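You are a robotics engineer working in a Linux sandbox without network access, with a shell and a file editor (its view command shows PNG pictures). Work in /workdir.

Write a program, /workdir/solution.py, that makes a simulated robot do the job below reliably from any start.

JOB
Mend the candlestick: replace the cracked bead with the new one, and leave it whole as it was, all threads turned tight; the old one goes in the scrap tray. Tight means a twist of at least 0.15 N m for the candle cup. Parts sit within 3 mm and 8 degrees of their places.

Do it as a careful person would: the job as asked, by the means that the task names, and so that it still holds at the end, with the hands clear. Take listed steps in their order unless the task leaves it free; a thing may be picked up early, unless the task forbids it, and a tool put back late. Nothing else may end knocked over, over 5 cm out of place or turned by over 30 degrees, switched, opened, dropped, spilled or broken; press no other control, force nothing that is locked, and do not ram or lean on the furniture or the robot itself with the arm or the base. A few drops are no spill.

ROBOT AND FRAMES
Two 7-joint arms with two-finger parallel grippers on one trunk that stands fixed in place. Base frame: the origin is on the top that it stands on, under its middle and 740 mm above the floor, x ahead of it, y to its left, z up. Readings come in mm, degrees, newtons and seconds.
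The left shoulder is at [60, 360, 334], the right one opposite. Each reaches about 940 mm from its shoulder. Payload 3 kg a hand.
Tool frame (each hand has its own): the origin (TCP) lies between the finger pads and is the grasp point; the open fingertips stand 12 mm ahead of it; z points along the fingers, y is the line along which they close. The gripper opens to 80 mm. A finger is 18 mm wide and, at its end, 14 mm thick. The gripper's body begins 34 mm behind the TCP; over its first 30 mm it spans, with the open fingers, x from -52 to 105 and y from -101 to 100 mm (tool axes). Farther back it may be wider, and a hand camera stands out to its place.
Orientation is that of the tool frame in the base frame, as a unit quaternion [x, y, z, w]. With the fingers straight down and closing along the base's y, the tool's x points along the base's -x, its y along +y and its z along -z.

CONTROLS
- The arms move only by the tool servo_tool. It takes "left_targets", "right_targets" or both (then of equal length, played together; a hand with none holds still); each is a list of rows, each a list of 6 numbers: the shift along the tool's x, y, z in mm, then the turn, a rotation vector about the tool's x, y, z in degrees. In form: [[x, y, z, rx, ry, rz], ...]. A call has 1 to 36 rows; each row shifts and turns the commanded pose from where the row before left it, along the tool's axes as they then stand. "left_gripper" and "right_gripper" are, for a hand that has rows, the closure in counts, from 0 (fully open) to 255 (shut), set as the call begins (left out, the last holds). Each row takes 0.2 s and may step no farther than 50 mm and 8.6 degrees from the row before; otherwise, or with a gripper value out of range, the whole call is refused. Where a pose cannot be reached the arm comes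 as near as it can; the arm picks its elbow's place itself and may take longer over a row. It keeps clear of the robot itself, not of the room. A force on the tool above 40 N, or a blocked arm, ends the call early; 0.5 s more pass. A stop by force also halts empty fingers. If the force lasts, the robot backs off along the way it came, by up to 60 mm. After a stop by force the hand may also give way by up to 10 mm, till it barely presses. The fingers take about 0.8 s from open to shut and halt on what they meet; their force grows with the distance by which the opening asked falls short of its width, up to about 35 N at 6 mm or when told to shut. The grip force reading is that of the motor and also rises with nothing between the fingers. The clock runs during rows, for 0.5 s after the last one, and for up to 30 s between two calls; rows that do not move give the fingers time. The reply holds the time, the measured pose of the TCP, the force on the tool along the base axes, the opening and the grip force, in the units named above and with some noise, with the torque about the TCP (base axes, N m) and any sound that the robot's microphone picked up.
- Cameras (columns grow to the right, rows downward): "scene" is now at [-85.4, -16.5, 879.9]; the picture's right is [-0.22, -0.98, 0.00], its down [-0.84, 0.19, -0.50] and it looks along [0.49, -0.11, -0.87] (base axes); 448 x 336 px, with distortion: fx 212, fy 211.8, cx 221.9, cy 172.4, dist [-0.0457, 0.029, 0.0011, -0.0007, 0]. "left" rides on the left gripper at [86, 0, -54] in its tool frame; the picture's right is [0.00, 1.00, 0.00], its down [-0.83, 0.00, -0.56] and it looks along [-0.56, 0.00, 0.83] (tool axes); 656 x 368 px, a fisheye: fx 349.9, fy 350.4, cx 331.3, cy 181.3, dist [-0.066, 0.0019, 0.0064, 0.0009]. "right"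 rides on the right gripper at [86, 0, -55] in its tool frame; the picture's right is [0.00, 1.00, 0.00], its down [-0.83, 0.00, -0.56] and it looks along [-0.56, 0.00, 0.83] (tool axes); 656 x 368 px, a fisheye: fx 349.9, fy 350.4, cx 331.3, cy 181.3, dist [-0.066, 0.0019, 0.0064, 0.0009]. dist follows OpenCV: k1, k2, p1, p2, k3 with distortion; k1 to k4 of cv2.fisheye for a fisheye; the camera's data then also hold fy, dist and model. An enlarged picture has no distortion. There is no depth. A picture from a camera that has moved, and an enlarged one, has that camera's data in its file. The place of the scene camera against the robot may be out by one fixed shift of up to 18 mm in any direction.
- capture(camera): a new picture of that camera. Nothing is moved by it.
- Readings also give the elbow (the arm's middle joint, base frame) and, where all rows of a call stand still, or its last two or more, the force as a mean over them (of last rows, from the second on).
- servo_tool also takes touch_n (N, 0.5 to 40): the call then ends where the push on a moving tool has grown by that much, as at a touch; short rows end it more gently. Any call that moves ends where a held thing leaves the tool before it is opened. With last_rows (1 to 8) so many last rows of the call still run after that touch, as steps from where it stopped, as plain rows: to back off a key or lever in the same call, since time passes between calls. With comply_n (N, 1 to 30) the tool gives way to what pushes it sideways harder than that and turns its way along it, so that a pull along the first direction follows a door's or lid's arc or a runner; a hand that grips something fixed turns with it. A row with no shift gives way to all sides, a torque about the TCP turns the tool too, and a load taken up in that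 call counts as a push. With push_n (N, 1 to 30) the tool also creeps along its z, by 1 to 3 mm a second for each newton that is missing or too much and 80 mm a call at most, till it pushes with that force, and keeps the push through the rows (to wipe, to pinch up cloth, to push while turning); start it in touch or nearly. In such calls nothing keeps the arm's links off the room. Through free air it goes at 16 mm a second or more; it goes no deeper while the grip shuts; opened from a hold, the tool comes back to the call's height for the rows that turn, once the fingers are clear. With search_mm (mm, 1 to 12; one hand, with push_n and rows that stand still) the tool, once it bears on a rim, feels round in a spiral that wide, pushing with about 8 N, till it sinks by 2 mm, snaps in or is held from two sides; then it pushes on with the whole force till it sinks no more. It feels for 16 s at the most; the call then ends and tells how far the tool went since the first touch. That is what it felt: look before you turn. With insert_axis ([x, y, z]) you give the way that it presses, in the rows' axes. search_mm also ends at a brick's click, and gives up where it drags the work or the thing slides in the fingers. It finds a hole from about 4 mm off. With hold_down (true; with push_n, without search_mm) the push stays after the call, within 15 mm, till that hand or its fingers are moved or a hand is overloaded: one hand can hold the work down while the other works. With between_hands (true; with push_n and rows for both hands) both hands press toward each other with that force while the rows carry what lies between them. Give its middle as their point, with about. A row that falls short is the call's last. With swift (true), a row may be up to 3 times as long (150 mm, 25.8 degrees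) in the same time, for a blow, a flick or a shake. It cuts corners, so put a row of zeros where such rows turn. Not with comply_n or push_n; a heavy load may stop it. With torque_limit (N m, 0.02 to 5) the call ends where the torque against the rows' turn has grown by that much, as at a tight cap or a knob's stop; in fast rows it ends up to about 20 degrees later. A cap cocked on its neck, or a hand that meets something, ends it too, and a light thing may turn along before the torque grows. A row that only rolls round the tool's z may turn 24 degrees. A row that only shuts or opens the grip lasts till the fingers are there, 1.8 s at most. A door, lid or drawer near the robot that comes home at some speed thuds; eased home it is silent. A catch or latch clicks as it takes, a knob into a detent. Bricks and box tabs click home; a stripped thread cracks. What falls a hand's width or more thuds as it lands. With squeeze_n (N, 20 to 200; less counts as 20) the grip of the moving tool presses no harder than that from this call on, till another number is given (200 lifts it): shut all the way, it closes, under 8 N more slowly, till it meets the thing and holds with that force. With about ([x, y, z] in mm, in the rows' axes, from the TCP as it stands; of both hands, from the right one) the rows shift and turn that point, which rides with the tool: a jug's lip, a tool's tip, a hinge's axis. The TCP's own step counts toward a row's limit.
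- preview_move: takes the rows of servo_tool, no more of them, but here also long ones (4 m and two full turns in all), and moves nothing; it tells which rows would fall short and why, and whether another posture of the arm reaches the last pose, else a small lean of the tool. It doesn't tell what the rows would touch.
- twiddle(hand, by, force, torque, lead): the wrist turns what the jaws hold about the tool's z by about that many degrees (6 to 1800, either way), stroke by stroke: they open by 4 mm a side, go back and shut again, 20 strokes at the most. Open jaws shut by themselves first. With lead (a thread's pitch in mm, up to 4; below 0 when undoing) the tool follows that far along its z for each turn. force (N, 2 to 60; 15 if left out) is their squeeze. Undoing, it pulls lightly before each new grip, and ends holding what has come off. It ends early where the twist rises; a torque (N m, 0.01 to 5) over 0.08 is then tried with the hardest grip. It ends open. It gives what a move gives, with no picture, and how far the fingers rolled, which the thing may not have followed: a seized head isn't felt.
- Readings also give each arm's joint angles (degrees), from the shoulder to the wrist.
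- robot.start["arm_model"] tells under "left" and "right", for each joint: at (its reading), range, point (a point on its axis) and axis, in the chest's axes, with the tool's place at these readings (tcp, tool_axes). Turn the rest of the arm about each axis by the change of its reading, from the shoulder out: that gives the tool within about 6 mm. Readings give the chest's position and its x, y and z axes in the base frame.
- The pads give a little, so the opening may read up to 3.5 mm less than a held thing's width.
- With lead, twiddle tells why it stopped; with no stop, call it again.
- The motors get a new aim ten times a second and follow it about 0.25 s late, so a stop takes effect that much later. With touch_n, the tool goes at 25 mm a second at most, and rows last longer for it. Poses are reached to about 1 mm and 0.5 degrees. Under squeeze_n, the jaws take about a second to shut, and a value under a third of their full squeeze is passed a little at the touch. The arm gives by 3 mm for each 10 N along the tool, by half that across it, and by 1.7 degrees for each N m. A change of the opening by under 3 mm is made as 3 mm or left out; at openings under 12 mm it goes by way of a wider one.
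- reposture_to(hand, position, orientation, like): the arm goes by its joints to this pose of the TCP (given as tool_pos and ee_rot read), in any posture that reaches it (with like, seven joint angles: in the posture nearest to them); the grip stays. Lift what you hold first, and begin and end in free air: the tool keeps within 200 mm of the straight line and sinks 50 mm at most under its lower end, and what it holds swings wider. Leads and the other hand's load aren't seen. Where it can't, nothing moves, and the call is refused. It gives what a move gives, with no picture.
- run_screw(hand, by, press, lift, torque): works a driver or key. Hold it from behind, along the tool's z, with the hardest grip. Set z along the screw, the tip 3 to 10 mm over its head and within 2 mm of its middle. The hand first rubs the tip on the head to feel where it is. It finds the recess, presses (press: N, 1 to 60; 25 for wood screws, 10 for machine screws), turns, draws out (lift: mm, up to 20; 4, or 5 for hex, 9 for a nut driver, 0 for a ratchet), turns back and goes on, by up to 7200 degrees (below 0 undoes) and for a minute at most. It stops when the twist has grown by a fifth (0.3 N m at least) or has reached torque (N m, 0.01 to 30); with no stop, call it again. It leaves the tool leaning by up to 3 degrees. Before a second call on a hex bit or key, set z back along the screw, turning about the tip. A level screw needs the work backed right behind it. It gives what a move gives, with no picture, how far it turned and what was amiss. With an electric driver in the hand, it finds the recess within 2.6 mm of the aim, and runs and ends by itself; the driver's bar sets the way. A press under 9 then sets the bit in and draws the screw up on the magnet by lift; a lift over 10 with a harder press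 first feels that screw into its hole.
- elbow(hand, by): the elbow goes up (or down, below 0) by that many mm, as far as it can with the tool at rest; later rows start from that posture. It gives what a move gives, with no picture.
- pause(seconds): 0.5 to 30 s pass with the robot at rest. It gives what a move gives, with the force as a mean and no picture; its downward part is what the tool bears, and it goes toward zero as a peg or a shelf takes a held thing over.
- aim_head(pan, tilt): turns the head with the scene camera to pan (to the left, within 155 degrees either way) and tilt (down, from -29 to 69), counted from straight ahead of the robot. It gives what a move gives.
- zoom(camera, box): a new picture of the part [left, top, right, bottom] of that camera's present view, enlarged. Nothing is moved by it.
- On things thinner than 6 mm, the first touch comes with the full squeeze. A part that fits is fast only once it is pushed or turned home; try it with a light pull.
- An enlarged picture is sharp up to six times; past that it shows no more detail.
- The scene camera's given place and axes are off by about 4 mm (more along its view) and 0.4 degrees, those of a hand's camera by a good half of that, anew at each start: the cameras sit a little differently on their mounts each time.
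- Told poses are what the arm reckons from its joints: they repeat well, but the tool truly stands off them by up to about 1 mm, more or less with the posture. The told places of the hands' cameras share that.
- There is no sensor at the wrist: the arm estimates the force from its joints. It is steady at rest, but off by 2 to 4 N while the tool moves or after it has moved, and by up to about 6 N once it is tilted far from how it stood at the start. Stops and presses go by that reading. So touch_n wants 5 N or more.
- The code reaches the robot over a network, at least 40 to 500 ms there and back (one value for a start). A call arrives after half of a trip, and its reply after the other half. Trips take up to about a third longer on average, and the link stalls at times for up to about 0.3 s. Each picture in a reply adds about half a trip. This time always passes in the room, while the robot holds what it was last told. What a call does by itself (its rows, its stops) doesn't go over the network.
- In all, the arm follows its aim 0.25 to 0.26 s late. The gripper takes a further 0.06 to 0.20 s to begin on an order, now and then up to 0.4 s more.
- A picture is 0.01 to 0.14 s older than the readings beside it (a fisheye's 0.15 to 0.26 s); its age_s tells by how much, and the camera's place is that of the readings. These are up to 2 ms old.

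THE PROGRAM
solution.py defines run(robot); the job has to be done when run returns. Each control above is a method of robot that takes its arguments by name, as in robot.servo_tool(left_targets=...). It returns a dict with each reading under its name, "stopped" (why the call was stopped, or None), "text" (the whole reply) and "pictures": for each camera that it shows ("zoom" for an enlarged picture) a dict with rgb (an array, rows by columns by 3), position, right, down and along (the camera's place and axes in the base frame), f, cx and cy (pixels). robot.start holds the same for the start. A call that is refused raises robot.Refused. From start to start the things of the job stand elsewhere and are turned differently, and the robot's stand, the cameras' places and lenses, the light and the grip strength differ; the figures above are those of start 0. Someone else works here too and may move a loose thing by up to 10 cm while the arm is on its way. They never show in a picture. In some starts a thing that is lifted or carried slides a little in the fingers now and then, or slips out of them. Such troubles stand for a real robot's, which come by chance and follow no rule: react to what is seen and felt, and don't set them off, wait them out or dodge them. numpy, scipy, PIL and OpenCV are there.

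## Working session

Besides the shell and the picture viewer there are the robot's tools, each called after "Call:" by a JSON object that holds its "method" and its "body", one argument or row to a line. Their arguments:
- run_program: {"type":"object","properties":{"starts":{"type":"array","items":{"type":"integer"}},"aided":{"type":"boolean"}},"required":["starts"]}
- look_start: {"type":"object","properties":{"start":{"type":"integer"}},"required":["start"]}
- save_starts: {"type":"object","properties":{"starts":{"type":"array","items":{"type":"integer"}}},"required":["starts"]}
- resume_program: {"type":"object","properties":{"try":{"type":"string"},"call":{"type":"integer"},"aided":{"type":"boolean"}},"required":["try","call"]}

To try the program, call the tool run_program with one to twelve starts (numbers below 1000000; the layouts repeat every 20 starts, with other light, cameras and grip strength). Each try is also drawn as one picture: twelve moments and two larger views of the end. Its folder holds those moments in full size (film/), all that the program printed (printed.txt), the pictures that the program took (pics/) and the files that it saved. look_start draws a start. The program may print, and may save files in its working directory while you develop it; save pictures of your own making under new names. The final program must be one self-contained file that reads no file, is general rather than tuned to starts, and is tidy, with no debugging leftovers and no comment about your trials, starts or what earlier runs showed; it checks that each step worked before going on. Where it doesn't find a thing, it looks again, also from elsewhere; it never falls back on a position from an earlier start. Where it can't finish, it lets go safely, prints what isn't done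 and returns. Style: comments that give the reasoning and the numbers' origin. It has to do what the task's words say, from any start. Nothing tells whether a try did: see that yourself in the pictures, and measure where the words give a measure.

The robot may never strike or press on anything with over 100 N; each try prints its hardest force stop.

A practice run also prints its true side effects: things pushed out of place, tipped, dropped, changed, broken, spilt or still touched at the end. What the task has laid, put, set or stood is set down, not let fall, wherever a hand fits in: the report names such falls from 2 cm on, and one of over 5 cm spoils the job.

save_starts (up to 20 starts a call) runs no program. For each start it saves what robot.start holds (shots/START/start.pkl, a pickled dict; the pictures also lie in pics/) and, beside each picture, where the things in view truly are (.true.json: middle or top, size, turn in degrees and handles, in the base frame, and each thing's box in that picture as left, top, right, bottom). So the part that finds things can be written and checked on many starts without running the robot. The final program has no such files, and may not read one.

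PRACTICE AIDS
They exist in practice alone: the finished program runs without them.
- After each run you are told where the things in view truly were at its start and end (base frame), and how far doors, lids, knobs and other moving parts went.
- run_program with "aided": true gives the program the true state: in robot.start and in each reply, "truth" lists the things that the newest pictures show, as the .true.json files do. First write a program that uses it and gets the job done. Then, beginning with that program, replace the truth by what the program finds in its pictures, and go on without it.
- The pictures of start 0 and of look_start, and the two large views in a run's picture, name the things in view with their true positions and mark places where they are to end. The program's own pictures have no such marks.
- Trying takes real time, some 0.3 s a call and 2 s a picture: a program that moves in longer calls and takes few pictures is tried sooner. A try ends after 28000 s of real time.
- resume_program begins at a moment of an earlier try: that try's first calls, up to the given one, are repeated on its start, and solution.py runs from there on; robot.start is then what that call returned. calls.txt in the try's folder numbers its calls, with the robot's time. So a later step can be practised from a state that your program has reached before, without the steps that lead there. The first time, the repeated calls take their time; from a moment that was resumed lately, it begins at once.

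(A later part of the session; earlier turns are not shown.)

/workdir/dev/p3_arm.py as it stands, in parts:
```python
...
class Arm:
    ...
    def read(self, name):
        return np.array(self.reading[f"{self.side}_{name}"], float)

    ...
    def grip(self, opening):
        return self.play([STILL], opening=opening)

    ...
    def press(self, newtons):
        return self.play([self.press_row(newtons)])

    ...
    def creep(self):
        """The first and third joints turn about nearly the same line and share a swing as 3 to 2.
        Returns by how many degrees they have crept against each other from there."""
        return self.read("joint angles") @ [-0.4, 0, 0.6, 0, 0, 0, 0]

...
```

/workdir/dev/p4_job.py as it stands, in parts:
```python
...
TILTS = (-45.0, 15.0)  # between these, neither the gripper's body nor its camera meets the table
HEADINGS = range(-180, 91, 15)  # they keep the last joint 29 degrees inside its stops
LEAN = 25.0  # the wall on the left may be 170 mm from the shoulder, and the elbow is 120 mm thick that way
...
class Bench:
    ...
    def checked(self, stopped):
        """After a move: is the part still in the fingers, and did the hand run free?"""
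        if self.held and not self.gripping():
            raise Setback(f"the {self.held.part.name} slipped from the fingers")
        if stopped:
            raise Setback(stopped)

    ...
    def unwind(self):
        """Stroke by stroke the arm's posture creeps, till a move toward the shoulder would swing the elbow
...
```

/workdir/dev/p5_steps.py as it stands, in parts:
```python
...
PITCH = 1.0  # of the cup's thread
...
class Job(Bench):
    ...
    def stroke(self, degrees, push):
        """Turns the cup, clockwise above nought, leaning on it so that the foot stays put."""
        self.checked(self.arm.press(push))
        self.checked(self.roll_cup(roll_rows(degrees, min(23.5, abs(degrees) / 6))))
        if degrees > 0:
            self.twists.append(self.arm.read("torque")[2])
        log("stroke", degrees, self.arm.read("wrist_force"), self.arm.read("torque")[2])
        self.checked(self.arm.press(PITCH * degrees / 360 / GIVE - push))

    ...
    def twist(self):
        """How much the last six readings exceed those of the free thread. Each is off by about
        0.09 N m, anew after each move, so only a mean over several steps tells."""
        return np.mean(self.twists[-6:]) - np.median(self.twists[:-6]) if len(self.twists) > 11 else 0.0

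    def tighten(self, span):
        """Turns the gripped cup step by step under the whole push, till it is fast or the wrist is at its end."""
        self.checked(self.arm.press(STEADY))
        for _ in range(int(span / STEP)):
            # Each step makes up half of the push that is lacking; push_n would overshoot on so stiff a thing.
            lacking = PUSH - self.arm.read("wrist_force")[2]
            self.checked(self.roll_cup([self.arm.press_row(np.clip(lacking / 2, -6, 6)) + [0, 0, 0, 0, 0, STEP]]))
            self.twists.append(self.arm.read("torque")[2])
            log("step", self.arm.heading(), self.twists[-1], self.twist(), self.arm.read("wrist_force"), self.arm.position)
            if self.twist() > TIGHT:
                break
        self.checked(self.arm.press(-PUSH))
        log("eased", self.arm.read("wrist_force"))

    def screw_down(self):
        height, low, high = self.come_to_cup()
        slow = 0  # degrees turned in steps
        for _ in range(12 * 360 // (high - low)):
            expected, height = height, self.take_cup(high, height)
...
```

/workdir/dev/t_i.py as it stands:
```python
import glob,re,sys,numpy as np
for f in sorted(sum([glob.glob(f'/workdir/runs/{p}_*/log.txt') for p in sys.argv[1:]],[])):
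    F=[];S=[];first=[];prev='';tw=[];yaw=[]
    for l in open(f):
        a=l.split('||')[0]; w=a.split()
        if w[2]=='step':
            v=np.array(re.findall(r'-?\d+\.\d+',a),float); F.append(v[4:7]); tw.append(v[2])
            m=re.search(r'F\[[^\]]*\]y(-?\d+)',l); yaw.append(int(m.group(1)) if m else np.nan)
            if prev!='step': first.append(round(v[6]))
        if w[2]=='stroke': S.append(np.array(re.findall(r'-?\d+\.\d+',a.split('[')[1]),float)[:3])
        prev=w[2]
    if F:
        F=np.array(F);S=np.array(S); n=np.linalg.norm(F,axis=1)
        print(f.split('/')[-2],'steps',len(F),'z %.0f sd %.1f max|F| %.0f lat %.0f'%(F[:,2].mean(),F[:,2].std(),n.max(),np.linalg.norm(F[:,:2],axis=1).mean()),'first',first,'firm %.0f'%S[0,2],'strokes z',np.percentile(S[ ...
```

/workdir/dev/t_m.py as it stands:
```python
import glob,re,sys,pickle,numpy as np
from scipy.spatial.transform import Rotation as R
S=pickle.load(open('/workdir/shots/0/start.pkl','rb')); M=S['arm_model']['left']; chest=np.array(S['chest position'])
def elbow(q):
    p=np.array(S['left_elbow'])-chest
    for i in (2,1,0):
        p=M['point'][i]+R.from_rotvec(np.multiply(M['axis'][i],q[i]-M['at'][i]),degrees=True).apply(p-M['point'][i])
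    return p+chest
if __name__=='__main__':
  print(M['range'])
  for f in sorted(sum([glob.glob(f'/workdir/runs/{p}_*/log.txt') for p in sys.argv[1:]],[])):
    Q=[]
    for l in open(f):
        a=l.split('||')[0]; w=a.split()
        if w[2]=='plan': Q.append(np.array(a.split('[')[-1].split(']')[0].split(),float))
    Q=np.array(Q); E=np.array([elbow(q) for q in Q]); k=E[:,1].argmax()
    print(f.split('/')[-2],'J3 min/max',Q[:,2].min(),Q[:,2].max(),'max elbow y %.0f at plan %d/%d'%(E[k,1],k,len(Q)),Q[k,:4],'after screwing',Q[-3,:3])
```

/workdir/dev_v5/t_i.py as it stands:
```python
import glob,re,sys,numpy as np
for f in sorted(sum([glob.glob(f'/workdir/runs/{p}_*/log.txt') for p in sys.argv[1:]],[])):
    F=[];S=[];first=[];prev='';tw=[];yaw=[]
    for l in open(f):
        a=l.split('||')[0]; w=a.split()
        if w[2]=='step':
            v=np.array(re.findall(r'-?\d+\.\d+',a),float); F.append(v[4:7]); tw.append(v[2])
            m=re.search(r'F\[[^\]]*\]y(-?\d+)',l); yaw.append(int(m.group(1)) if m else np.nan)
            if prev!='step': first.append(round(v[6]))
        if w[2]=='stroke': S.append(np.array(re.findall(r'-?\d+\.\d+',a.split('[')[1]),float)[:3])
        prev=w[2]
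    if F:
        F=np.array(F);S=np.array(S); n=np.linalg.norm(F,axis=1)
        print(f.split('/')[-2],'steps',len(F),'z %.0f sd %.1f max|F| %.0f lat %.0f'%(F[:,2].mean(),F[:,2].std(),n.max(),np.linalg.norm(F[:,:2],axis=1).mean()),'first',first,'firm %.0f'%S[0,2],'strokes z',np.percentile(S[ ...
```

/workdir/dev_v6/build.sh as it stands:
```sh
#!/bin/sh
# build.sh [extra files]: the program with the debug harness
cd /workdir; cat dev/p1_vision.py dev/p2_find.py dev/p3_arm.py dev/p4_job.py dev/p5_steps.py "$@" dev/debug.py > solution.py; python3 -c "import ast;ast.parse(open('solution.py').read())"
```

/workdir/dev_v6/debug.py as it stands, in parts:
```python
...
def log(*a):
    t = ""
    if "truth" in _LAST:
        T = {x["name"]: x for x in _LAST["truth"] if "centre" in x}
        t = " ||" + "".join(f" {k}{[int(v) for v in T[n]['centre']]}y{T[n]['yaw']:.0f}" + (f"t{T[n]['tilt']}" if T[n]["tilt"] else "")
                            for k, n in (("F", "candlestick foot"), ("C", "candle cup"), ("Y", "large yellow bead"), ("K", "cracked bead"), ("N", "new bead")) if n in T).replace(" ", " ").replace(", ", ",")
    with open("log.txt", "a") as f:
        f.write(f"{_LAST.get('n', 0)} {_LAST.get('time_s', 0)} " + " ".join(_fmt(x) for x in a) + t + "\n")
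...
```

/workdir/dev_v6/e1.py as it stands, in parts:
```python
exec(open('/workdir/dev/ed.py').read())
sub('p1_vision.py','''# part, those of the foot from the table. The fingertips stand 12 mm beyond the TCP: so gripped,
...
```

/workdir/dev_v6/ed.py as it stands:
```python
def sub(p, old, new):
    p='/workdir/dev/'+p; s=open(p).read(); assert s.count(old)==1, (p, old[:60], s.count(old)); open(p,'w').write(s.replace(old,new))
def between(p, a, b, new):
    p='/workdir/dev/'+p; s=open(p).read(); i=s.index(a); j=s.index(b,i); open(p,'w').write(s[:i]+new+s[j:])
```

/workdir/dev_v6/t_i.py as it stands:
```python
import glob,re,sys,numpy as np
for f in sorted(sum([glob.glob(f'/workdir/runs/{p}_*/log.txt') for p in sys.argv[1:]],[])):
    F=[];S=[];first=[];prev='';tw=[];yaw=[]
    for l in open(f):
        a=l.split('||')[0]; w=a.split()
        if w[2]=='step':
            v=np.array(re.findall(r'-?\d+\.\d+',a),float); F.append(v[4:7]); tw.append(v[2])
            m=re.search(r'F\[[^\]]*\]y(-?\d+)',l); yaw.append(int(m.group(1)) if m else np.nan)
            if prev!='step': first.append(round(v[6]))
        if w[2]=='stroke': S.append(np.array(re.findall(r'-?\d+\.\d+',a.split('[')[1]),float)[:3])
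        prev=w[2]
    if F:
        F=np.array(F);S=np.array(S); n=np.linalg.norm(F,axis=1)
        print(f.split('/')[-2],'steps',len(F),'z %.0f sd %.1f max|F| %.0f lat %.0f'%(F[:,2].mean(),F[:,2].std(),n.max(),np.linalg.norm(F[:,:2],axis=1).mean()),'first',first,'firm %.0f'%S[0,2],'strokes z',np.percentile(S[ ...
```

```bash
cd /workdir; for d in runs/024_*; do echo == $d; grep "unwind\|unwound\|!!\|SETBACK" $d/log.txt | sed 's/||.*//' | cut -c1-220; done; python3 dev/t_m.py 024 | cut -c1-120; python3 dev/t_i.py 024; grep -B4 -A1 "limit at 40" runs/024_start146/log.txt | cut -c1-260
```

```text
== runs/024_start121
410 566.6 unwind [246.60 -59.70 245.00] 23.24 [16.30 -12.30 49.60 141.60 12.80 47.20 35.50] 
411 568.3 unwound [246.60 -59.70 245.00] 1.90 [37.70 -9.10 28.30 141.80 5.90 46.50 40.60] 
== runs/024_start125
381 617.2 unwind [229.60 -79.80 245.60] 82.40 [-40.70 17.70 110.20 139.00 -21.60 49.20 -86.30] 
382 621.4 unwound [229.10 -79.80 245.70] -20.16 [61.50 -6.30 7.40 139.80 1.20 46.30 -103.00] 
== runs/024_start132
19 16.9 !! elbow [left hand out of reach, approached as far as the arm can: row 1] [31.50 19.60 43.20 120.80 -18.90 46.10 -167.10] 
124 153.6 unwind [221.30 -189.10 244.80] -37.20 [81.30 9.80 -7.80 119.60 1.40 50.60 89.30] 
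125 155.3 unwound [221.70 -188.90 244.90] -7.88 [52.40 10.40 21.80 119.70 -5.00 50.60 93.70] 
263 310.8 unwind [220.80 -189.30 244.80] 46.50 [2.70 38.10 79.30 116.70 -42.80 62.90 -151.80] 
264 312.5 unwound [220.70 -189.70 244.90] 19.92 [25.50 15.10 50.20 119.10 -14.70 52.00 -170.10] 
== runs/024_start133
21 17.6 unwind [354.60 -142.80 244.90] 33.72 [4.20 21.30 59.00 116.30 -22.10 54.60 -165.20] 
22 19.1 unwound [354.70 -142.40 244.80] 9.04 [27.50 13.60 33.40 117.00 -9.20 52.10 -173.90] 
125 148.6 unwind [355.30 -146.20 245.30] -46.02 [81.30 12.80 -22.50 116.40 6.00 51.80 85.90] 
126 150.7 unwound [355.70 -146.30 245.50] -8.62 [44.80 12.50 15.50 116.20 -4.10 52.10 92.80] 
269 307.5 unwind [355.70 -146.20 244.70] 46.70 [-6.20 35.10 73.70 113.80 -38.20 61.80 -154.90] 
270 309.3 unwound [356.10 -146.40 244.90] 15.56 [21.40 15.80 40.20 115.70 -12.30 53.20 -171.70] 
== runs/024_start134
123 147.0 unwind [369.90 -47.50 245.10] -30.88 [62.50 0.30 -9.80 132.00 0.10 47.70 90.20] 
124 148.8 unwound [369.90 -47.60 244.70] -30.88 [62.50 0.40 -9.80 132.00 0.10 47.60 90.20] 
132 161.2 unwind [249.80 -109.70 244.70] -26.20 [67.00 -0.50 1.00 133.00 0.00 47.40 89.90] 
133 162.8 unwound [249.90 -109.70 244.60] -26.20 [67.00 -0.40 1.00 133.00 0.00 47.40 89.90] 
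137 165.9 unwind [249.80 -110.10 244.90] -25.30 [66.10 -0.50 1.90 132.90 0.10 47.50 89.90] 
138 167.4 unwound [249.80 -110.20 244.90] -25.30 [66.10 -0.40 1.90 132.90 0.10 47.50 89.90] 
142 170.7 unwind [369.50 -47.30 244.90] -25.32 [57.00 0.20 -4.20 132.20 -0.20 47.40 90.20] 
143 172.2 unwound [369.40 -47.30 244.70] -25.32 [57.00 0.30 -4.20 132.20 -0.20 47.40 90.20] 
== runs/024_start135
129 174.2 unwind [318.90 -81.70 244.90] -30.48 [66.30 0.40 -6.60 131.90 0.00 47.70 90.30] 
130 176.1 unwound [318.80 -81.80 244.80] -30.48 [66.30 0.40 -6.60 132.00 0.00 47.60 90.30] 
138 189.3 unwind [210.80 0.40 244.90] -26.52 [66.90 -20.30 0.40 154.30 -0.20 45.90 89.80] 
139 190.9 unwound [211.00 -0.10 244.80] -5.40 [46.20 -21.60 21.80 154.00 10.50 46.60 81.80] 
276 362.9 unwind [317.60 -81.80 245.20] 65.08 [-27.70 23.10 90.00 130.60 -29.60 53.30 -158.90] 
277 366.2 unwound [317.30 -81.70 245.00] -8.12 [44.00 0.30 15.80 132.10 -0.40 47.70 -180.00] 
== runs/024_start136
119 155.8 unwind [171.60 -132.30 245.40] -34.08 [80.40 -0.80 -3.20 133.40 0.30 47.40 89.80] 
120 157.8 unwound [171.60 -132.30 245.50] -34.08 [80.40 -0.80 -3.20 133.40 0.30 47.40 89.80] 
128 170.6 unwind [269.20 -39.90 244.40] -34.42 [71.80 -9.40 -9.50 143.30 -1.80 46.10 76.50] 
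129 172.4 unwound [269.10 -39.70 244.10] -4.62 [42.00 -9.90 20.30 143.30 5.10 46.20 71.40] 
265 332.2 unwind [171.70 -132.30 245.30] 60.64 [-12.70 24.40 92.60 131.80 -31.50 53.70 -157.10] 
266 335.3 unwound [172.10 -132.10 245.00] -7.68 [54.00 -0.90 23.20 133.40 0.00 47.40 -179.90] 
== runs/024_start137
22 19.6 !! elbow [left hand out of reach, approached as far as the arm can: row 1] [51.50 20.50 24.00 114.60 -10.70 47.00 -172.80] 
126 155.4 unwind [222.50 -225.50 245.20] -62.12 [105.50 18.00 -33.20 111.50 12.00 53.80 81.90] 
127 157.6 unwound [223.00 -226.00 244.70] -15.52 [60.70 15.80 14.60 111.70 -4.80 52.80 93.10] 
272 324.4 unwind [221.90 -224.50 245.60] 38.00 [12.40 37.80 71.60 109.50 -40.50 63.30 -154.10] 
273 325.9 unwound [222.00 -224.40 246.10] 16.10 [30.70 21.40 47.30 111.40 -19.00 55.00 -167.40] 
== runs/024_start138
129 148.6 unwind [290.30 -95.00 245.10] -33.74 [71.60 -0.10 -8.50 132.50 0.20 47.30 89.60] 
130 150.3 unwound [290.20 -95.10 245.00] -33.74 [71.60 0.00 -8.50 132.60 0.20 47.20 89.60] 
138 162.2 unwind [341.40 30.70 244.50] -32.82 [62.40 -12.70 -13.10 146.60 -3.50 46.00 92.70] 
139 163.7 unwound [341.40 30.20 244.50] -7.20 [36.90 -12.60 12.60 146.50 4.30 46.00 86.90] 
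273 303.8 unwind [290.70 -94.90 245.40] 64.38 [-24.90 25.20 90.70 130.70 -31.40 54.00 -157.80] 
274 307.0 unwound [290.30 -94.60 245.70] -11.38 [49.30 0.00 13.90 132.30 0.00 47.90 -180.20] 
== runs/024_start139
121 145.9 unwind [257.10 -99.70 244.40] -32.36 [72.50 -1.40 -5.60 134.10 -0.50 47.50 90.30] 
122 147.7 unwound [257.30 -99.60 244.20] -4.42 [44.50 -1.50 22.30 134.10 0.40 47.50 89.60] 
263 306.0 unwind [255.80 -99.60 244.80] 71.86 [-31.30 10.20 98.90 134.10 -13.60 48.30 -169.60] 
264 308.7 unwound [255.50 -99.40 244.60] 5.50 [34.70 -1.80 32.30 134.30 1.00 47.50 -180.20] 
== runs/024_start145
== runs/024_start146
396 474.3 !! servo_tool [stopped in row 1 (left hand): the force on the tool passed its limit at 40 N (the readings are from after the stop); the commanded pose is now the measured one] [22.00 -0.10 48.60 148.40 0.00 31.
401 482.3 !! elbow [left hand out of reach, approached as far as the arm can: row 1] [7.70 -16.20 37.60 142.70 -5.20 80.70 -25.30] 
411 491.6 unwind [205.90 -57.40 244.80] 28.08 [14.40 -19.50 56.40 144.40 21.90 48.50 28.80] 
412 493.2 unwound [205.80 -57.10 244.30] 5.54 [37.00 -13.20 33.90 145.20 10.20 46.10 37.50] 
[[-164.0, 164.0], [-99.0, 99.0], [-164.0, 164.0], [6.0, 174.0], [-164.0, 164.0], [-33.0, 179.0], [-209.0, 119.0]]
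024_start121 J3 min/max 6.0 52.7 max elbow y 344 at plan 14/31 [ 28.7 -12.9   9.5 142.3] after screwing [16.6  3.7 48.6]
024_start125 J3 min/max -7.6 70.5 max elbow y 374 at plan 29/31 [ 42.1 -16.   -7.6 159.2] after screwing [-3.5 13.2 70.5
024_start132 J3 min/max -8.1 69.5 max elbow y 333 at plan 13/30 [ 10.9 -15.3  21.2 144.1] after screwing [37.3 22.1 37.1
024_start133 J3 min/max -22.0 64.2 max elbow y 356 at plan 29/31 [ 25.6 -11.8  -2.1 141.8] after screwing [48.5 20.1 11.
024_start134 J3 min/max -10.2 42.0 max elbow y 359 at plan 12/31 [ 35.9 -12.5  -5.  142.2] after screwing [12.8 12.8 39.
024_start135 J3 min/max -7.0 70.7 max elbow y 355 at plan 4/31 [ 67.5 -13.6  -0.2 156.9] after screwing [46.  10.  13.1]
024_start136 J3 min/max -10.5 72.7 max elbow y 342 at plan 12/30 [ 16.9 -16.   16.  156.2] after screwing [43.8 10.5 32.
024_start137 J3 min/max -30.1 63.8 max elbow y 344 at plan 12/31 [ 11.7 -13.3  10.8 142.8] after screwing [48.2 25.7 27.
024_start138 J3 min/max -14.3 72.1 max elbow y 366 at plan 29/31 [ 36.2 -15.3  -2.8 158.9] after screwing [53.5 10.1  9.
024_start139 J3 min/max -6.1 66.6 max elbow y 344 at plan 12/31 [  6.4 -13.7  11.1 143.4] after screwing [27.8 10.3 38.2
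024_start145 J3 min/max -7.1 51.3 max elbow y 355 at plan 12/31 [ 25.8 -17.8  10.5 160.7] after screwing [22.4  6.9 46.2
024_start146 J3 min/max 5.3 63.3 max elbow y 351 at plan 13/33 [ 24.5 -18.6  14.9 159.7] after screwing [  7.7 -16.2  37
024_start121 steps 52 z 26 sd 2.3 max|F| 31 lat 3 first [20, 19] firm 14 strokes z [ 3. 13. 16.] last6 0.33 footyaw -7
024_start125 steps 32 z 26 sd 2.7 max|F| 31 lat 2 first [17] firm 15 strokes z [ 4. 13. 16.] last6 0.30 footyaw -1
024_start132 steps 29 z 26 sd 3.4 max|F| 29 lat 4 first [14] firm 13 strokes z [ 2. 10. 14.] last6 0.24 footyaw 0
024_start133 steps 53 z 26 sd 3.1 max|F| 30 lat 3 first [14, 16] firm 14 strokes z [ 3. 13. 16.] last6 0.21 footyaw -6
024_start134 steps 29 z 26 sd 2.7 max|F| 30 lat 3 first [16] firm 15 strokes z [ 5. 13. 16.] last6 0.21 footyaw 0
024_start135 steps 54 z 26 sd 2.8 max|F| 29 lat 3 first [15, 16] firm 16 strokes z [ 3. 12. 14.] last6 0.39 footyaw -6
024_start136 steps 31 z 26 sd 2.4 max|F| 30 lat 3 first [17] firm 16 strokes z [ 4. 13. 14.] last6 0.40 footyaw 0
024_start137 steps 24 z 25 sd 3.7 max|F| 30 lat 4 first [14] firm 13 strokes z [ 3. 12. 14.] last6 0.24 footyaw -1
024_start138 steps 53 z 25 sd 4.0 max|F| 30 lat 3 first [12, 13] firm 13 strokes z [ 5. 12. 16.] last6 0.37 footyaw -5
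024_start139 steps 30 z 26 sd 2.5 max|F| 30 lat 3 first [16] firm 16 strokes z [ 2. 12. 14.] last6 0.45 footyaw -1
024_start145 steps 53 z 26 sd 2.3 max|F| 32 lat 4 first [20, 20] firm 13 strokes z [ 4. 14. 17.] last6 0.38 footyaw -1
024_start146 steps 39 z 26 sd 1.6 max|F| 29 lat 6 first [19] firm 17 strokes z [ 3. 15. 17.] last6 0.27 footyaw -8
392 470.6 step -131.25 0.45 0.16 [3.10 0.40 23.90] [208.10 -56.70 159.10] || F[208,-57,70]y113 C[208,-57,149]y58 Y[209,-57,118]y112 K[231,223,20]y73 N[208,-57,90]y107
393 471.6 step -137.12 0.27 0.21 [0.80 5.00 28.00] [208.40 -57.40 158.90] || F[209,-57,70]y112 C[209,-57,149]y52 Y[209,-57,118]y111 K[231,223,20]y73 N[208,-57,90]y105
394 472.4 step -142.81 0.33 0.23 [0.10 1.30 25.60] [207.40 -57.30 158.90] || F[208,-57,70]y107 C[208,-57,149]y46 Y[208,-57,118]y106 K[231,223,20]y73 N[207,-57,90]y100
395 473.3 eased [0.30 -3.50 1.50] || F[207,-57,70]y106 C[207,-57,149]y45 Y[208,-56,118]y105 K[231,223,20]y73 N[207,-57,90]y99
396 474.3 !! servo_tool [stopped in row 1 (left hand): the force on the tool passed its limit at 40 N (the readings are from after the stop); the commanded pose is now the measured one] [22.00 -0.10 48.60 148.40 0.00 31.80 -143.70] || F[207,-56,70]y106 C[207,-
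398 475.4 on_rod cup [0.09 0.06 148.94] 0.80 || F[207,-56,70]y106 C[207,-56,149]y45 Y[207,-56,118]y105 K[231,223,20]y73 N[206,-56,90]y99
```

```bash
cd /workdir; for d in runs/023_* runs/024_*; do echo $(basename $d) $(grep " step " $d/log.txt | sed 's/||.*//' | awk '{print $NF}' | tr -d ']' | sed -n '1p;8p;$p') $(grep -c "limit at 40" $d/log.txt) $(grep " eased " $d/log.txt | sed 's/||.*//' | awk '{print $NF}') w $(grep " clasp " $d/log.txt | tail -1 | awk '{print $4}'); done
```

```text
023_start120 161.20 159.40 159.20 0 8.70] w 27.10
023_start121 160.90 160.20 158.80 0 0.10] w 27.00
023_start122 160.40 160.10 159.00 1 0.40] w 26.70
023_start123 161.90 159.30 159.10 0 3.00] w 27.30
023_start124 161.40 158.90 158.70 0 2.80] w 27.20
023_start125 160.60 159.40 159.30 0 3.10] w 26.70
023_start126 160.80 160.30 159.30 0 0.30] w 26.50
023_start127 161.60 160.30 159.30 0 4.50] 5.30] w 27.40
023_start128 160.60 160.40 159.00 0 6.00] w 26.60
023_start129 161.20 159.90 159.40 0 6.80] w 27.40
023_start130 161.30 160.00 159.30 0 6.30] 0.10] w 26.40
023_start131 161.20 160.60 159.10 0 6.30] w 27.20
024_start121 161.20 160.80 158.90 0 -0.80] 0.90] w 26.50
024_start125 160.90 159.50 158.90 0 -1.40] w 27.30
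024_start132 160.60 159.10 158.70 0 6.50] w 27.10
024_start133 161.00 160.70 158.90 0 7.40] 6.10] w 26.40
024_start134 161.30 160.50 159.70 0 4.40] w 26.60
024_start135 161.50 161.20 158.80 0 2.40] 4.70] w 26.50
024_start136 161.10 160.80 159.30 0 3.20] w 27.30
024_start137 160.60 159.70 159.40 0 7.90] w 26.60
024_start138 161.10 159.40 158.70 0 3.70] 5.80] w 26.60
024_start139 161.20 161.10 159.10 0 3.80] w 26.90
024_start145 161.40 161.00 160.40 0 1.10] 1.20] w 26.40
024_start146 161.30 160.40 158.90 1 1.50] w 26.90
```

```bash
cd /workdir
cat > /tmp/e.py <<'E'
exec(open('/workdir/dev/ed.py').read())
sub('p5_steps.py','''        log("eased", self.arm.read("wrist_force"))
''','''        log("eased", self.arm.read("wrist_force"))
        # The fingertips have slid down onto the flange by now: they only loosen, and rise off it before they open.
        self.checked(self.arm.grip(self.arm.width + 4))
        log("loosened", self.arm.width, self.arm.read("wrist_force"))
        self.checked(self.arm.press(-7))
''')
sub('p5_steps.py','''self.arm.read("torque")[2])
        self.checked(self.arm.press(PITCH''','''self.arm.read("torque")[2], "J", self.arm.creep(), self.arm.read("joint angles"), self.arm.read("elbow"))
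        self.checked(self.arm.press(PITCH''')
sub('p5_steps.py','''self.arm.read("wrist_force"), self.arm.position)
            if self.twist()''','''self.arm.read("wrist_force"), self.arm.position, "J", self.arm.creep(), self.arm.read("joint angles"), self.arm.read("elbow"))
            if self.twist()''')
sub('p4_job.py','HEADINGS = range(-180, 91, 15)  # they keep the last joint 29 degrees inside its stops','HEADINGS = range(-165, 76, 15)  # within 44 degrees of the last joint\'s stops, the arm would swing its elbow aside')
E
python3 /tmp/e.py; sh dev/build.sh
```

```text
(no output)
```

Call:
{"method": "run_program", "body": {
  "starts": [165,141,142,166,159,155,157,152],
  "aided": true
}}

```text
start 165: the program ran to its end; ended at 485 s after 419 calls; force stops 0; side effects: none; picture: runs/025_start165/film.png
truly, at the start (base frame, mm): candlestick foot middle [224.0, -85.0, 70.0], turned 90.0 degrees; large teal bead middle [224.0, -85.0, 41.0], turned 90.0 degrees; new bead middle [322.0, -327.0, 20.0], turned 82.0 degrees; candle cup middle [224.0, -85.0, 149.0], turned 90.0 degrees; cracked bead middle [224.0, -85.0, 90.0], turned 90.0 degrees; scrap top [361.0, 142.0, 4.0], turned 102.0 degrees; spares tray middle [322.0, -327.0, 11.0], turned 82.0 degrees; scrap tray middle [361.0, 142.0, 11.0], turned 102.0 degrees
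truly, at the end (base frame, mm): candlestick foot middle [228.0, -87.0, 70.0], turned 87.0 degrees; large teal bead middle [228.0, -87.0, 41.0], turned 86.0 degrees; large cream bead middle [228.0, -87.0, 66.0], turned 86.0 degrees; new bead middle [227.0, -86.0, 90.0], turned 73.0 degrees; large yellow bead middle [228.0, -86.0, 118.0], turned 68.0 degrees; candle cup middle [228.0, -87.0, 149.0], turned -73.0 degrees; cracked bead middle [365.0, 145.0, 20.0], turned 124.0 degrees; scrap top [362.0, 142.0, 4.0], turned 102.0 degrees; scrap tray middle [362.0, 142.0, 11.0], turned 102.0 degrees
The candlestick is mended.
cpu 6.4

start 141: the program ran to its end; ended at 457 s after 390 calls; force stops 0; side effects: none; picture: runs/025_start141/film.png
truly, at the start (base frame, mm): candlestick foot middle [257.0, -63.0, 70.0], turned 81.0 degrees; large teal bead middle [257.0, -63.0, 41.0], turned 81.0 degrees; new bead middle [301.0, -309.0, 20.0], turned 109.0 degrees; candle cup middle [257.0, -63.0, 149.0], turned 81.0 degrees; cracked bead middle [257.0, -63.0, 90.0], turned 81.0 degrees; scrap top [290.0, 125.0, 4.0], turned 65.0 degrees; spares tray middle [301.0, -309.0, 11.0], turned 109.0 degrees; scrap tray middle [290.0, 125.0, 11.0], turned 65.0 degrees
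truly, at the end (base frame, mm): candlestick foot middle [253.0, -57.0, 70.0], turned 75.0 degrees; large teal bead middle [253.0, -57.0, 41.0], turned 75.0 degrees; large cream bead middle [253.0, -57.0, 66.0], turned 75.0 degrees; new bead middle [253.0, -57.0, 90.0], turned 119.0 degrees; large yellow bead middle [253.0, -58.0, 118.0], turned 71.0 degrees; candle cup middle [253.0, -57.0, 149.0], turned 85.0 degrees; cracked bead middle [293.0, 124.0, 20.0], turned 52.0 degrees; scrap top [290.0, 125.0, 4.0], turned 65.0 degrees; scrap tray middle [290.0, 125.0, 11.0], turned 65.0 degrees; spares tray middle [301.0, -309.0, 11.0], turned 109.0 degrees
The candlestick is mended.
cpu 6.6

start 142: the program ran to its end; ended at 491 s after 420 calls; force stops 0; side effects: none; picture: runs/025_start142/film.png
truly, at the start (base frame, mm): candlestick foot middle [222.0, -39.0, 70.0], turned 61.0 degrees; large teal bead middle [222.0, -39.0, 41.0], turned 61.0 degrees; new bead middle [341.0, -234.0, 20.0], turned 58.0 degrees; candle cup middle [222.0, -39.0, 149.0], turned 61.0 degrees; cracked bead middle [222.0, -39.0, 90.0], turned 61.0 degrees; scrap top [239.0, 191.0, 4.0], turned 66.0 degrees; spares tray middle [341.0, -234.0, 11.0], turned 58.0 degrees
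truly, at the end (base frame, mm): candlestick foot middle [209.0, -43.0, 70.0], turned 56.0 degrees; large teal bead middle [209.0, -44.0, 41.0], turned 55.0 degrees; large cream bead middle [209.0, -44.0, 66.0], turned 55.0 degrees; new bead middle [210.0, -44.0, 90.0], turned 43.0 degrees; large yellow bead middle [209.0, -44.0, 118.0], turned 50.0 degrees; candle cup middle [209.0, -43.0, 149.0], turned -75.0 degrees; cracked bead middle [244.0, 187.0, 20.0], turned 26.0 degrees; scrap top [239.0, 191.0, 4.0], turned 66.0 degrees; spares tray middle [341.0, -234.0, 11.0], turned 58.0 degrees; scrap tray middle [239.0, 191.0, 11.0], turned 66.0 degrees
The candlestick is mended.
cpu 6.6

start 166: the program ran to its end; ended at 506 s after 405 calls; force stops 0; side effects: none; picture: runs/025_start166/film.png
truly, at the start (base frame, mm): candlestick foot middle [209.0, -52.0, 70.0], turned 115.0 degrees; large teal bead middle [209.0, -52.0, 41.0], turned 115.0 degrees; new bead middle [237.0, -235.0, 20.0], turned 108.0 degrees; candle cup middle [209.0, -52.0, 149.0], turned 115.0 degrees; cracked bead middle [209.0, -52.0, 90.0], turned 115.0 degrees; scrap top [230.0, 224.0, 4.0], turned 58.0 degrees
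truly, at the end (base frame, mm): candlestick foot middle [205.0, -49.0, 70.0], turned 111.0 degrees; large teal bead middle [205.0, -50.0, 41.0], turned 111.0 degrees; large cream bead middle [205.0, -50.0, 66.0], turned 111.0 degrees; new bead middle [205.0, -49.0, 90.0], turned 105.0 degrees; large yellow bead middle [205.0, -49.0, 118.0], turned 113.0 degrees; candle cup middle [205.0, -49.0, 149.0], turned 100.0 degrees; cracked bead middle [230.0, 222.0, 20.0], turned 73.0 degrees; scrap top [229.0, 224.0, 4.0], turned 58.0 degrees; scrap tray middle [229.0, 224.0, 11.0], turned 58.0 degrees; spares tray middle [237.0, -235.0, 11.0], turned 108.0 degrees
The candlestick is mended.
cpu 7.3

start 159: the program ran to its end; ended at 528 s after 420 calls; force stops 0; side effects: none; picture: runs/025_start159/film.png
truly, at the start (base frame, mm): candlestick foot middle [254.0, -100.0, 70.0], turned 37.0 degrees; large teal bead middle [254.0, -100.0, 41.0], turned 37.0 degrees; large cream bead middle [254.0, -100.0, 66.0], turned 37.0 degrees; new bead middle [278.0, -341.0, 20.0], turned 100.0 degrees; large yellow bead middle [254.0, -100.0, 118.0], turned 37.0 degrees; candle cup middle [254.0, -100.0, 149.0], turned 37.0 degrees; cracked bead middle [254.0, -100.0, 90.0], turned 37.0 degrees; scrap top [363.0, 187.0, 4.0], turned 73.0 degrees; spares tray middle [278.0, -341.0, 11.0], turned 100.0 degrees; scrap tray middle [363.0, 187.0, 11.0], turned 73.0 degrees
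truly, at the end (base frame, mm): candlestick foot middle [252.0, -99.0, 70.0], turned 31.0 degrees; large teal bead middle [252.0, -99.0, 41.0], turned 30.0 degrees; large cream bead middle [252.0, -99.0, 66.0], turned 30.0 degrees; new bead middle [252.0, -98.0, 90.0], turned 95.0 degrees; large yellow bead middle [252.0, -99.0, 118.0], turned 23.0 degrees; candle cup middle [252.0, -99.0, 149.0], turned -95.0 degrees; cracked bead middle [369.0, 188.0, 20.0], turned 40.0 degrees; scrap top [363.0, 187.0, 4.0], turned 73.0 degrees; scrap tray middle [363.0, 187.0, 11.0], turned 73.0 degrees
The candlestick is mended.
cpu 6.5

start 155: the program ran to its end; ended at 480 s after 395 calls; force stops 0; side effects: none; picture: runs/025_start155/film.png
truly, at the start (base frame, mm): candlestick foot middle [316.0, -81.0, 70.0], turned 149.0 degrees; large teal bead middle [316.0, -81.0, 41.0], turned 149.0 degrees; large cream bead middle [316.0, -81.0, 66.0], turned 149.0 degrees; new bead middle [333.0, -360.0, 20.0], turned 112.0 degrees; large yellow bead middle [316.0, -81.0, 118.0], turned 149.0 degrees; candle cup middle [316.0, -81.0, 149.0], turned 149.0 degrees; cracked bead middle [316.0, -81.0, 90.0], turned 149.0 degrees; scrap top [396.0, 120.0, 4.0], turned 108.0 degrees; scrap tray middle [396.0, 120.0, 11.0], turned 108.0 degrees; spares tray middle [333.0, -360.0, 11.0], turned 112.0 degrees
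truly, at the end (base frame, mm): candlestick foot middle [309.0, -84.0, 70.0], turned 145.0 degrees; large teal bead middle [309.0, -84.0, 41.0], turned 145.0 degrees; large cream bead middle [309.0, -84.0, 66.0], turned 144.0 degrees; new bead middle [309.0, -84.0, 90.0], turned 115.0 degrees; large yellow bead middle [309.0, -84.0, 118.0], turned 137.0 degrees; candle cup middle [309.0, -84.0, 149.0], turned 19.0 degrees; cracked bead middle [398.0, 123.0, 20.0], turned 174.0 degrees; scrap top [396.0, 120.0, 4.0], turned 108.0 degrees; scrap tray middle [396.0, 120.0, 11.0], turned 108.0 degrees
The candlestick is mended.
cpu 6.5

start 157: the program ran to its end; ended at 601 s after 505 calls; force stops 0; side effects: none; picture: runs/025_start157/film.png
truly, at the start (base frame, mm): candlestick foot middle [222.0, -221.0, 70.0], turned 136.0 degrees; large teal bead middle [222.0, -221.0, 41.0], turned 136.0 degrees; large cream bead middle [222.0, -221.0, 66.0], turned 136.0 degrees; new bead middle [391.0, -300.0, 20.0], turned 112.0 degrees; large yellow bead middle [222.0, -221.0, 118.0], turned 136.0 degrees; candle cup middle [222.0, -221.0, 149.0], turned 136.0 degrees; cracked bead middle [222.0, -221.0, 90.0], turned 136.0 degrees; scrap top [326.0, 195.0, 4.0], turned 119.0 degrees; spares tray middle [391.0, -300.0, 11.0], turned 112.0 degrees; scrap tray middle [326.0, 195.0, 11.0], turned 119.0 degrees
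truly, at the end (base frame, mm): candlestick foot middle [218.0, -216.0, 70.0], turned 133.0 degrees; large teal bead middle [218.0, -216.0, 41.0], turned 133.0 degrees; large cream bead middle [218.0, -216.0, 66.0], turned 133.0 degrees; new bead middle [218.0, -216.0, 90.0], turned 92.0 degrees; large yellow bead middle [218.0, -216.0, 118.0], turned 137.0 degrees; candle cup middle [218.0, -216.0, 149.0], turned 76.0 degrees; cracked bead middle [331.0, 195.0, 20.0], turned 136.0 degrees; scrap top [326.0, 195.0, 4.0], turned 119.0 degrees; scrap tray middle [326.0, 195.0, 11.0], turned 119.0 degrees; spares tray middle [391.0, -300.0, 11.0], turned 112.0 degrees
Setback: the cup slipped from the fingers
The candlestick is mended.
cpu 12.1

start 152: the program ran to its end; ended at 536 s after 466 calls; force stops 0; side effects: none; picture: runs/025_start152/film.png
truly, at the start (base frame, mm): candlestick foot middle [225.0, -190.0, 70.0], turned 54.0 degrees; large teal bead middle [225.0, -190.0, 41.0], turned 54.0 degrees; large cream bead middle [225.0, -190.0, 66.0], turned 54.0 degrees; new bead middle [288.0, -355.0, 20.0], turned 114.0 degrees; large yellow bead middle [225.0, -190.0, 118.0], turned 54.0 degrees; candle cup middle [225.0, -190.0, 149.0], turned 54.0 degrees; cracked bead middle [225.0, -190.0, 90.0], turned 54.0 degrees; scrap top [306.0, 132.0, 4.0], turned 96.0 degrees; spares tray middle [288.0, -355.0, 11.0], turned 114.0 degrees; scrap tray middle [306.0, 132.0, 11.0], turned 96.0 degrees
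truly, at the end (base frame, mm): candlestick foot middle [228.0, -193.0, 70.0], turned 47.0 degrees; large teal bead middle [228.0, -193.0, 41.0], turned 47.0 degrees; large cream bead middle [228.0, -193.0, 66.0], turned 46.0 degrees; new bead middle [227.0, -194.0, 90.0], turned 108.0 degrees; large yellow bead middle [227.0, -194.0, 118.0], turned 45.0 degrees; candle cup middle [228.0, -193.0, 149.0], turned -48.0 degrees; cracked bead middle [310.0, 133.0, 20.0], turned 84.0 degrees; scrap top [306.0, 132.0, 4.0], turned 96.0 degrees; scrap tray middle [306.0, 132.0, 11.0], turned 96.0 degrees
Setback: the new bead is not where it lay
The candlestick is mended.
cpu 6.8
```

```bash
cd /workdir && ls && wc -l dev/p*.py && cat dev/build.sh
```

```text
dev
dev_v1
dev_v2
dev_v3
dev_v4
dev_v5
dev_v6
pics
runs
shots
solution.py
start0
  268 dev/p1_vision.py
  166 dev/p2_find.py
  182 dev/p3_arm.py
  305 dev/p4_job.py
  476 dev/p5_steps.py
   20 dev/peek.py
 1417 total
#!/bin/sh
# build.sh [extra files]: the program with the debug harness
cd /workdir; cat dev/p1_vision.py dev/p2_find.py dev/p3_arm.py dev/p4_job.py dev/p5_steps.py "$@" dev/debug.py > solution.py; python3 -c "import ast;ast.parse(open('solution.py').read())"
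```

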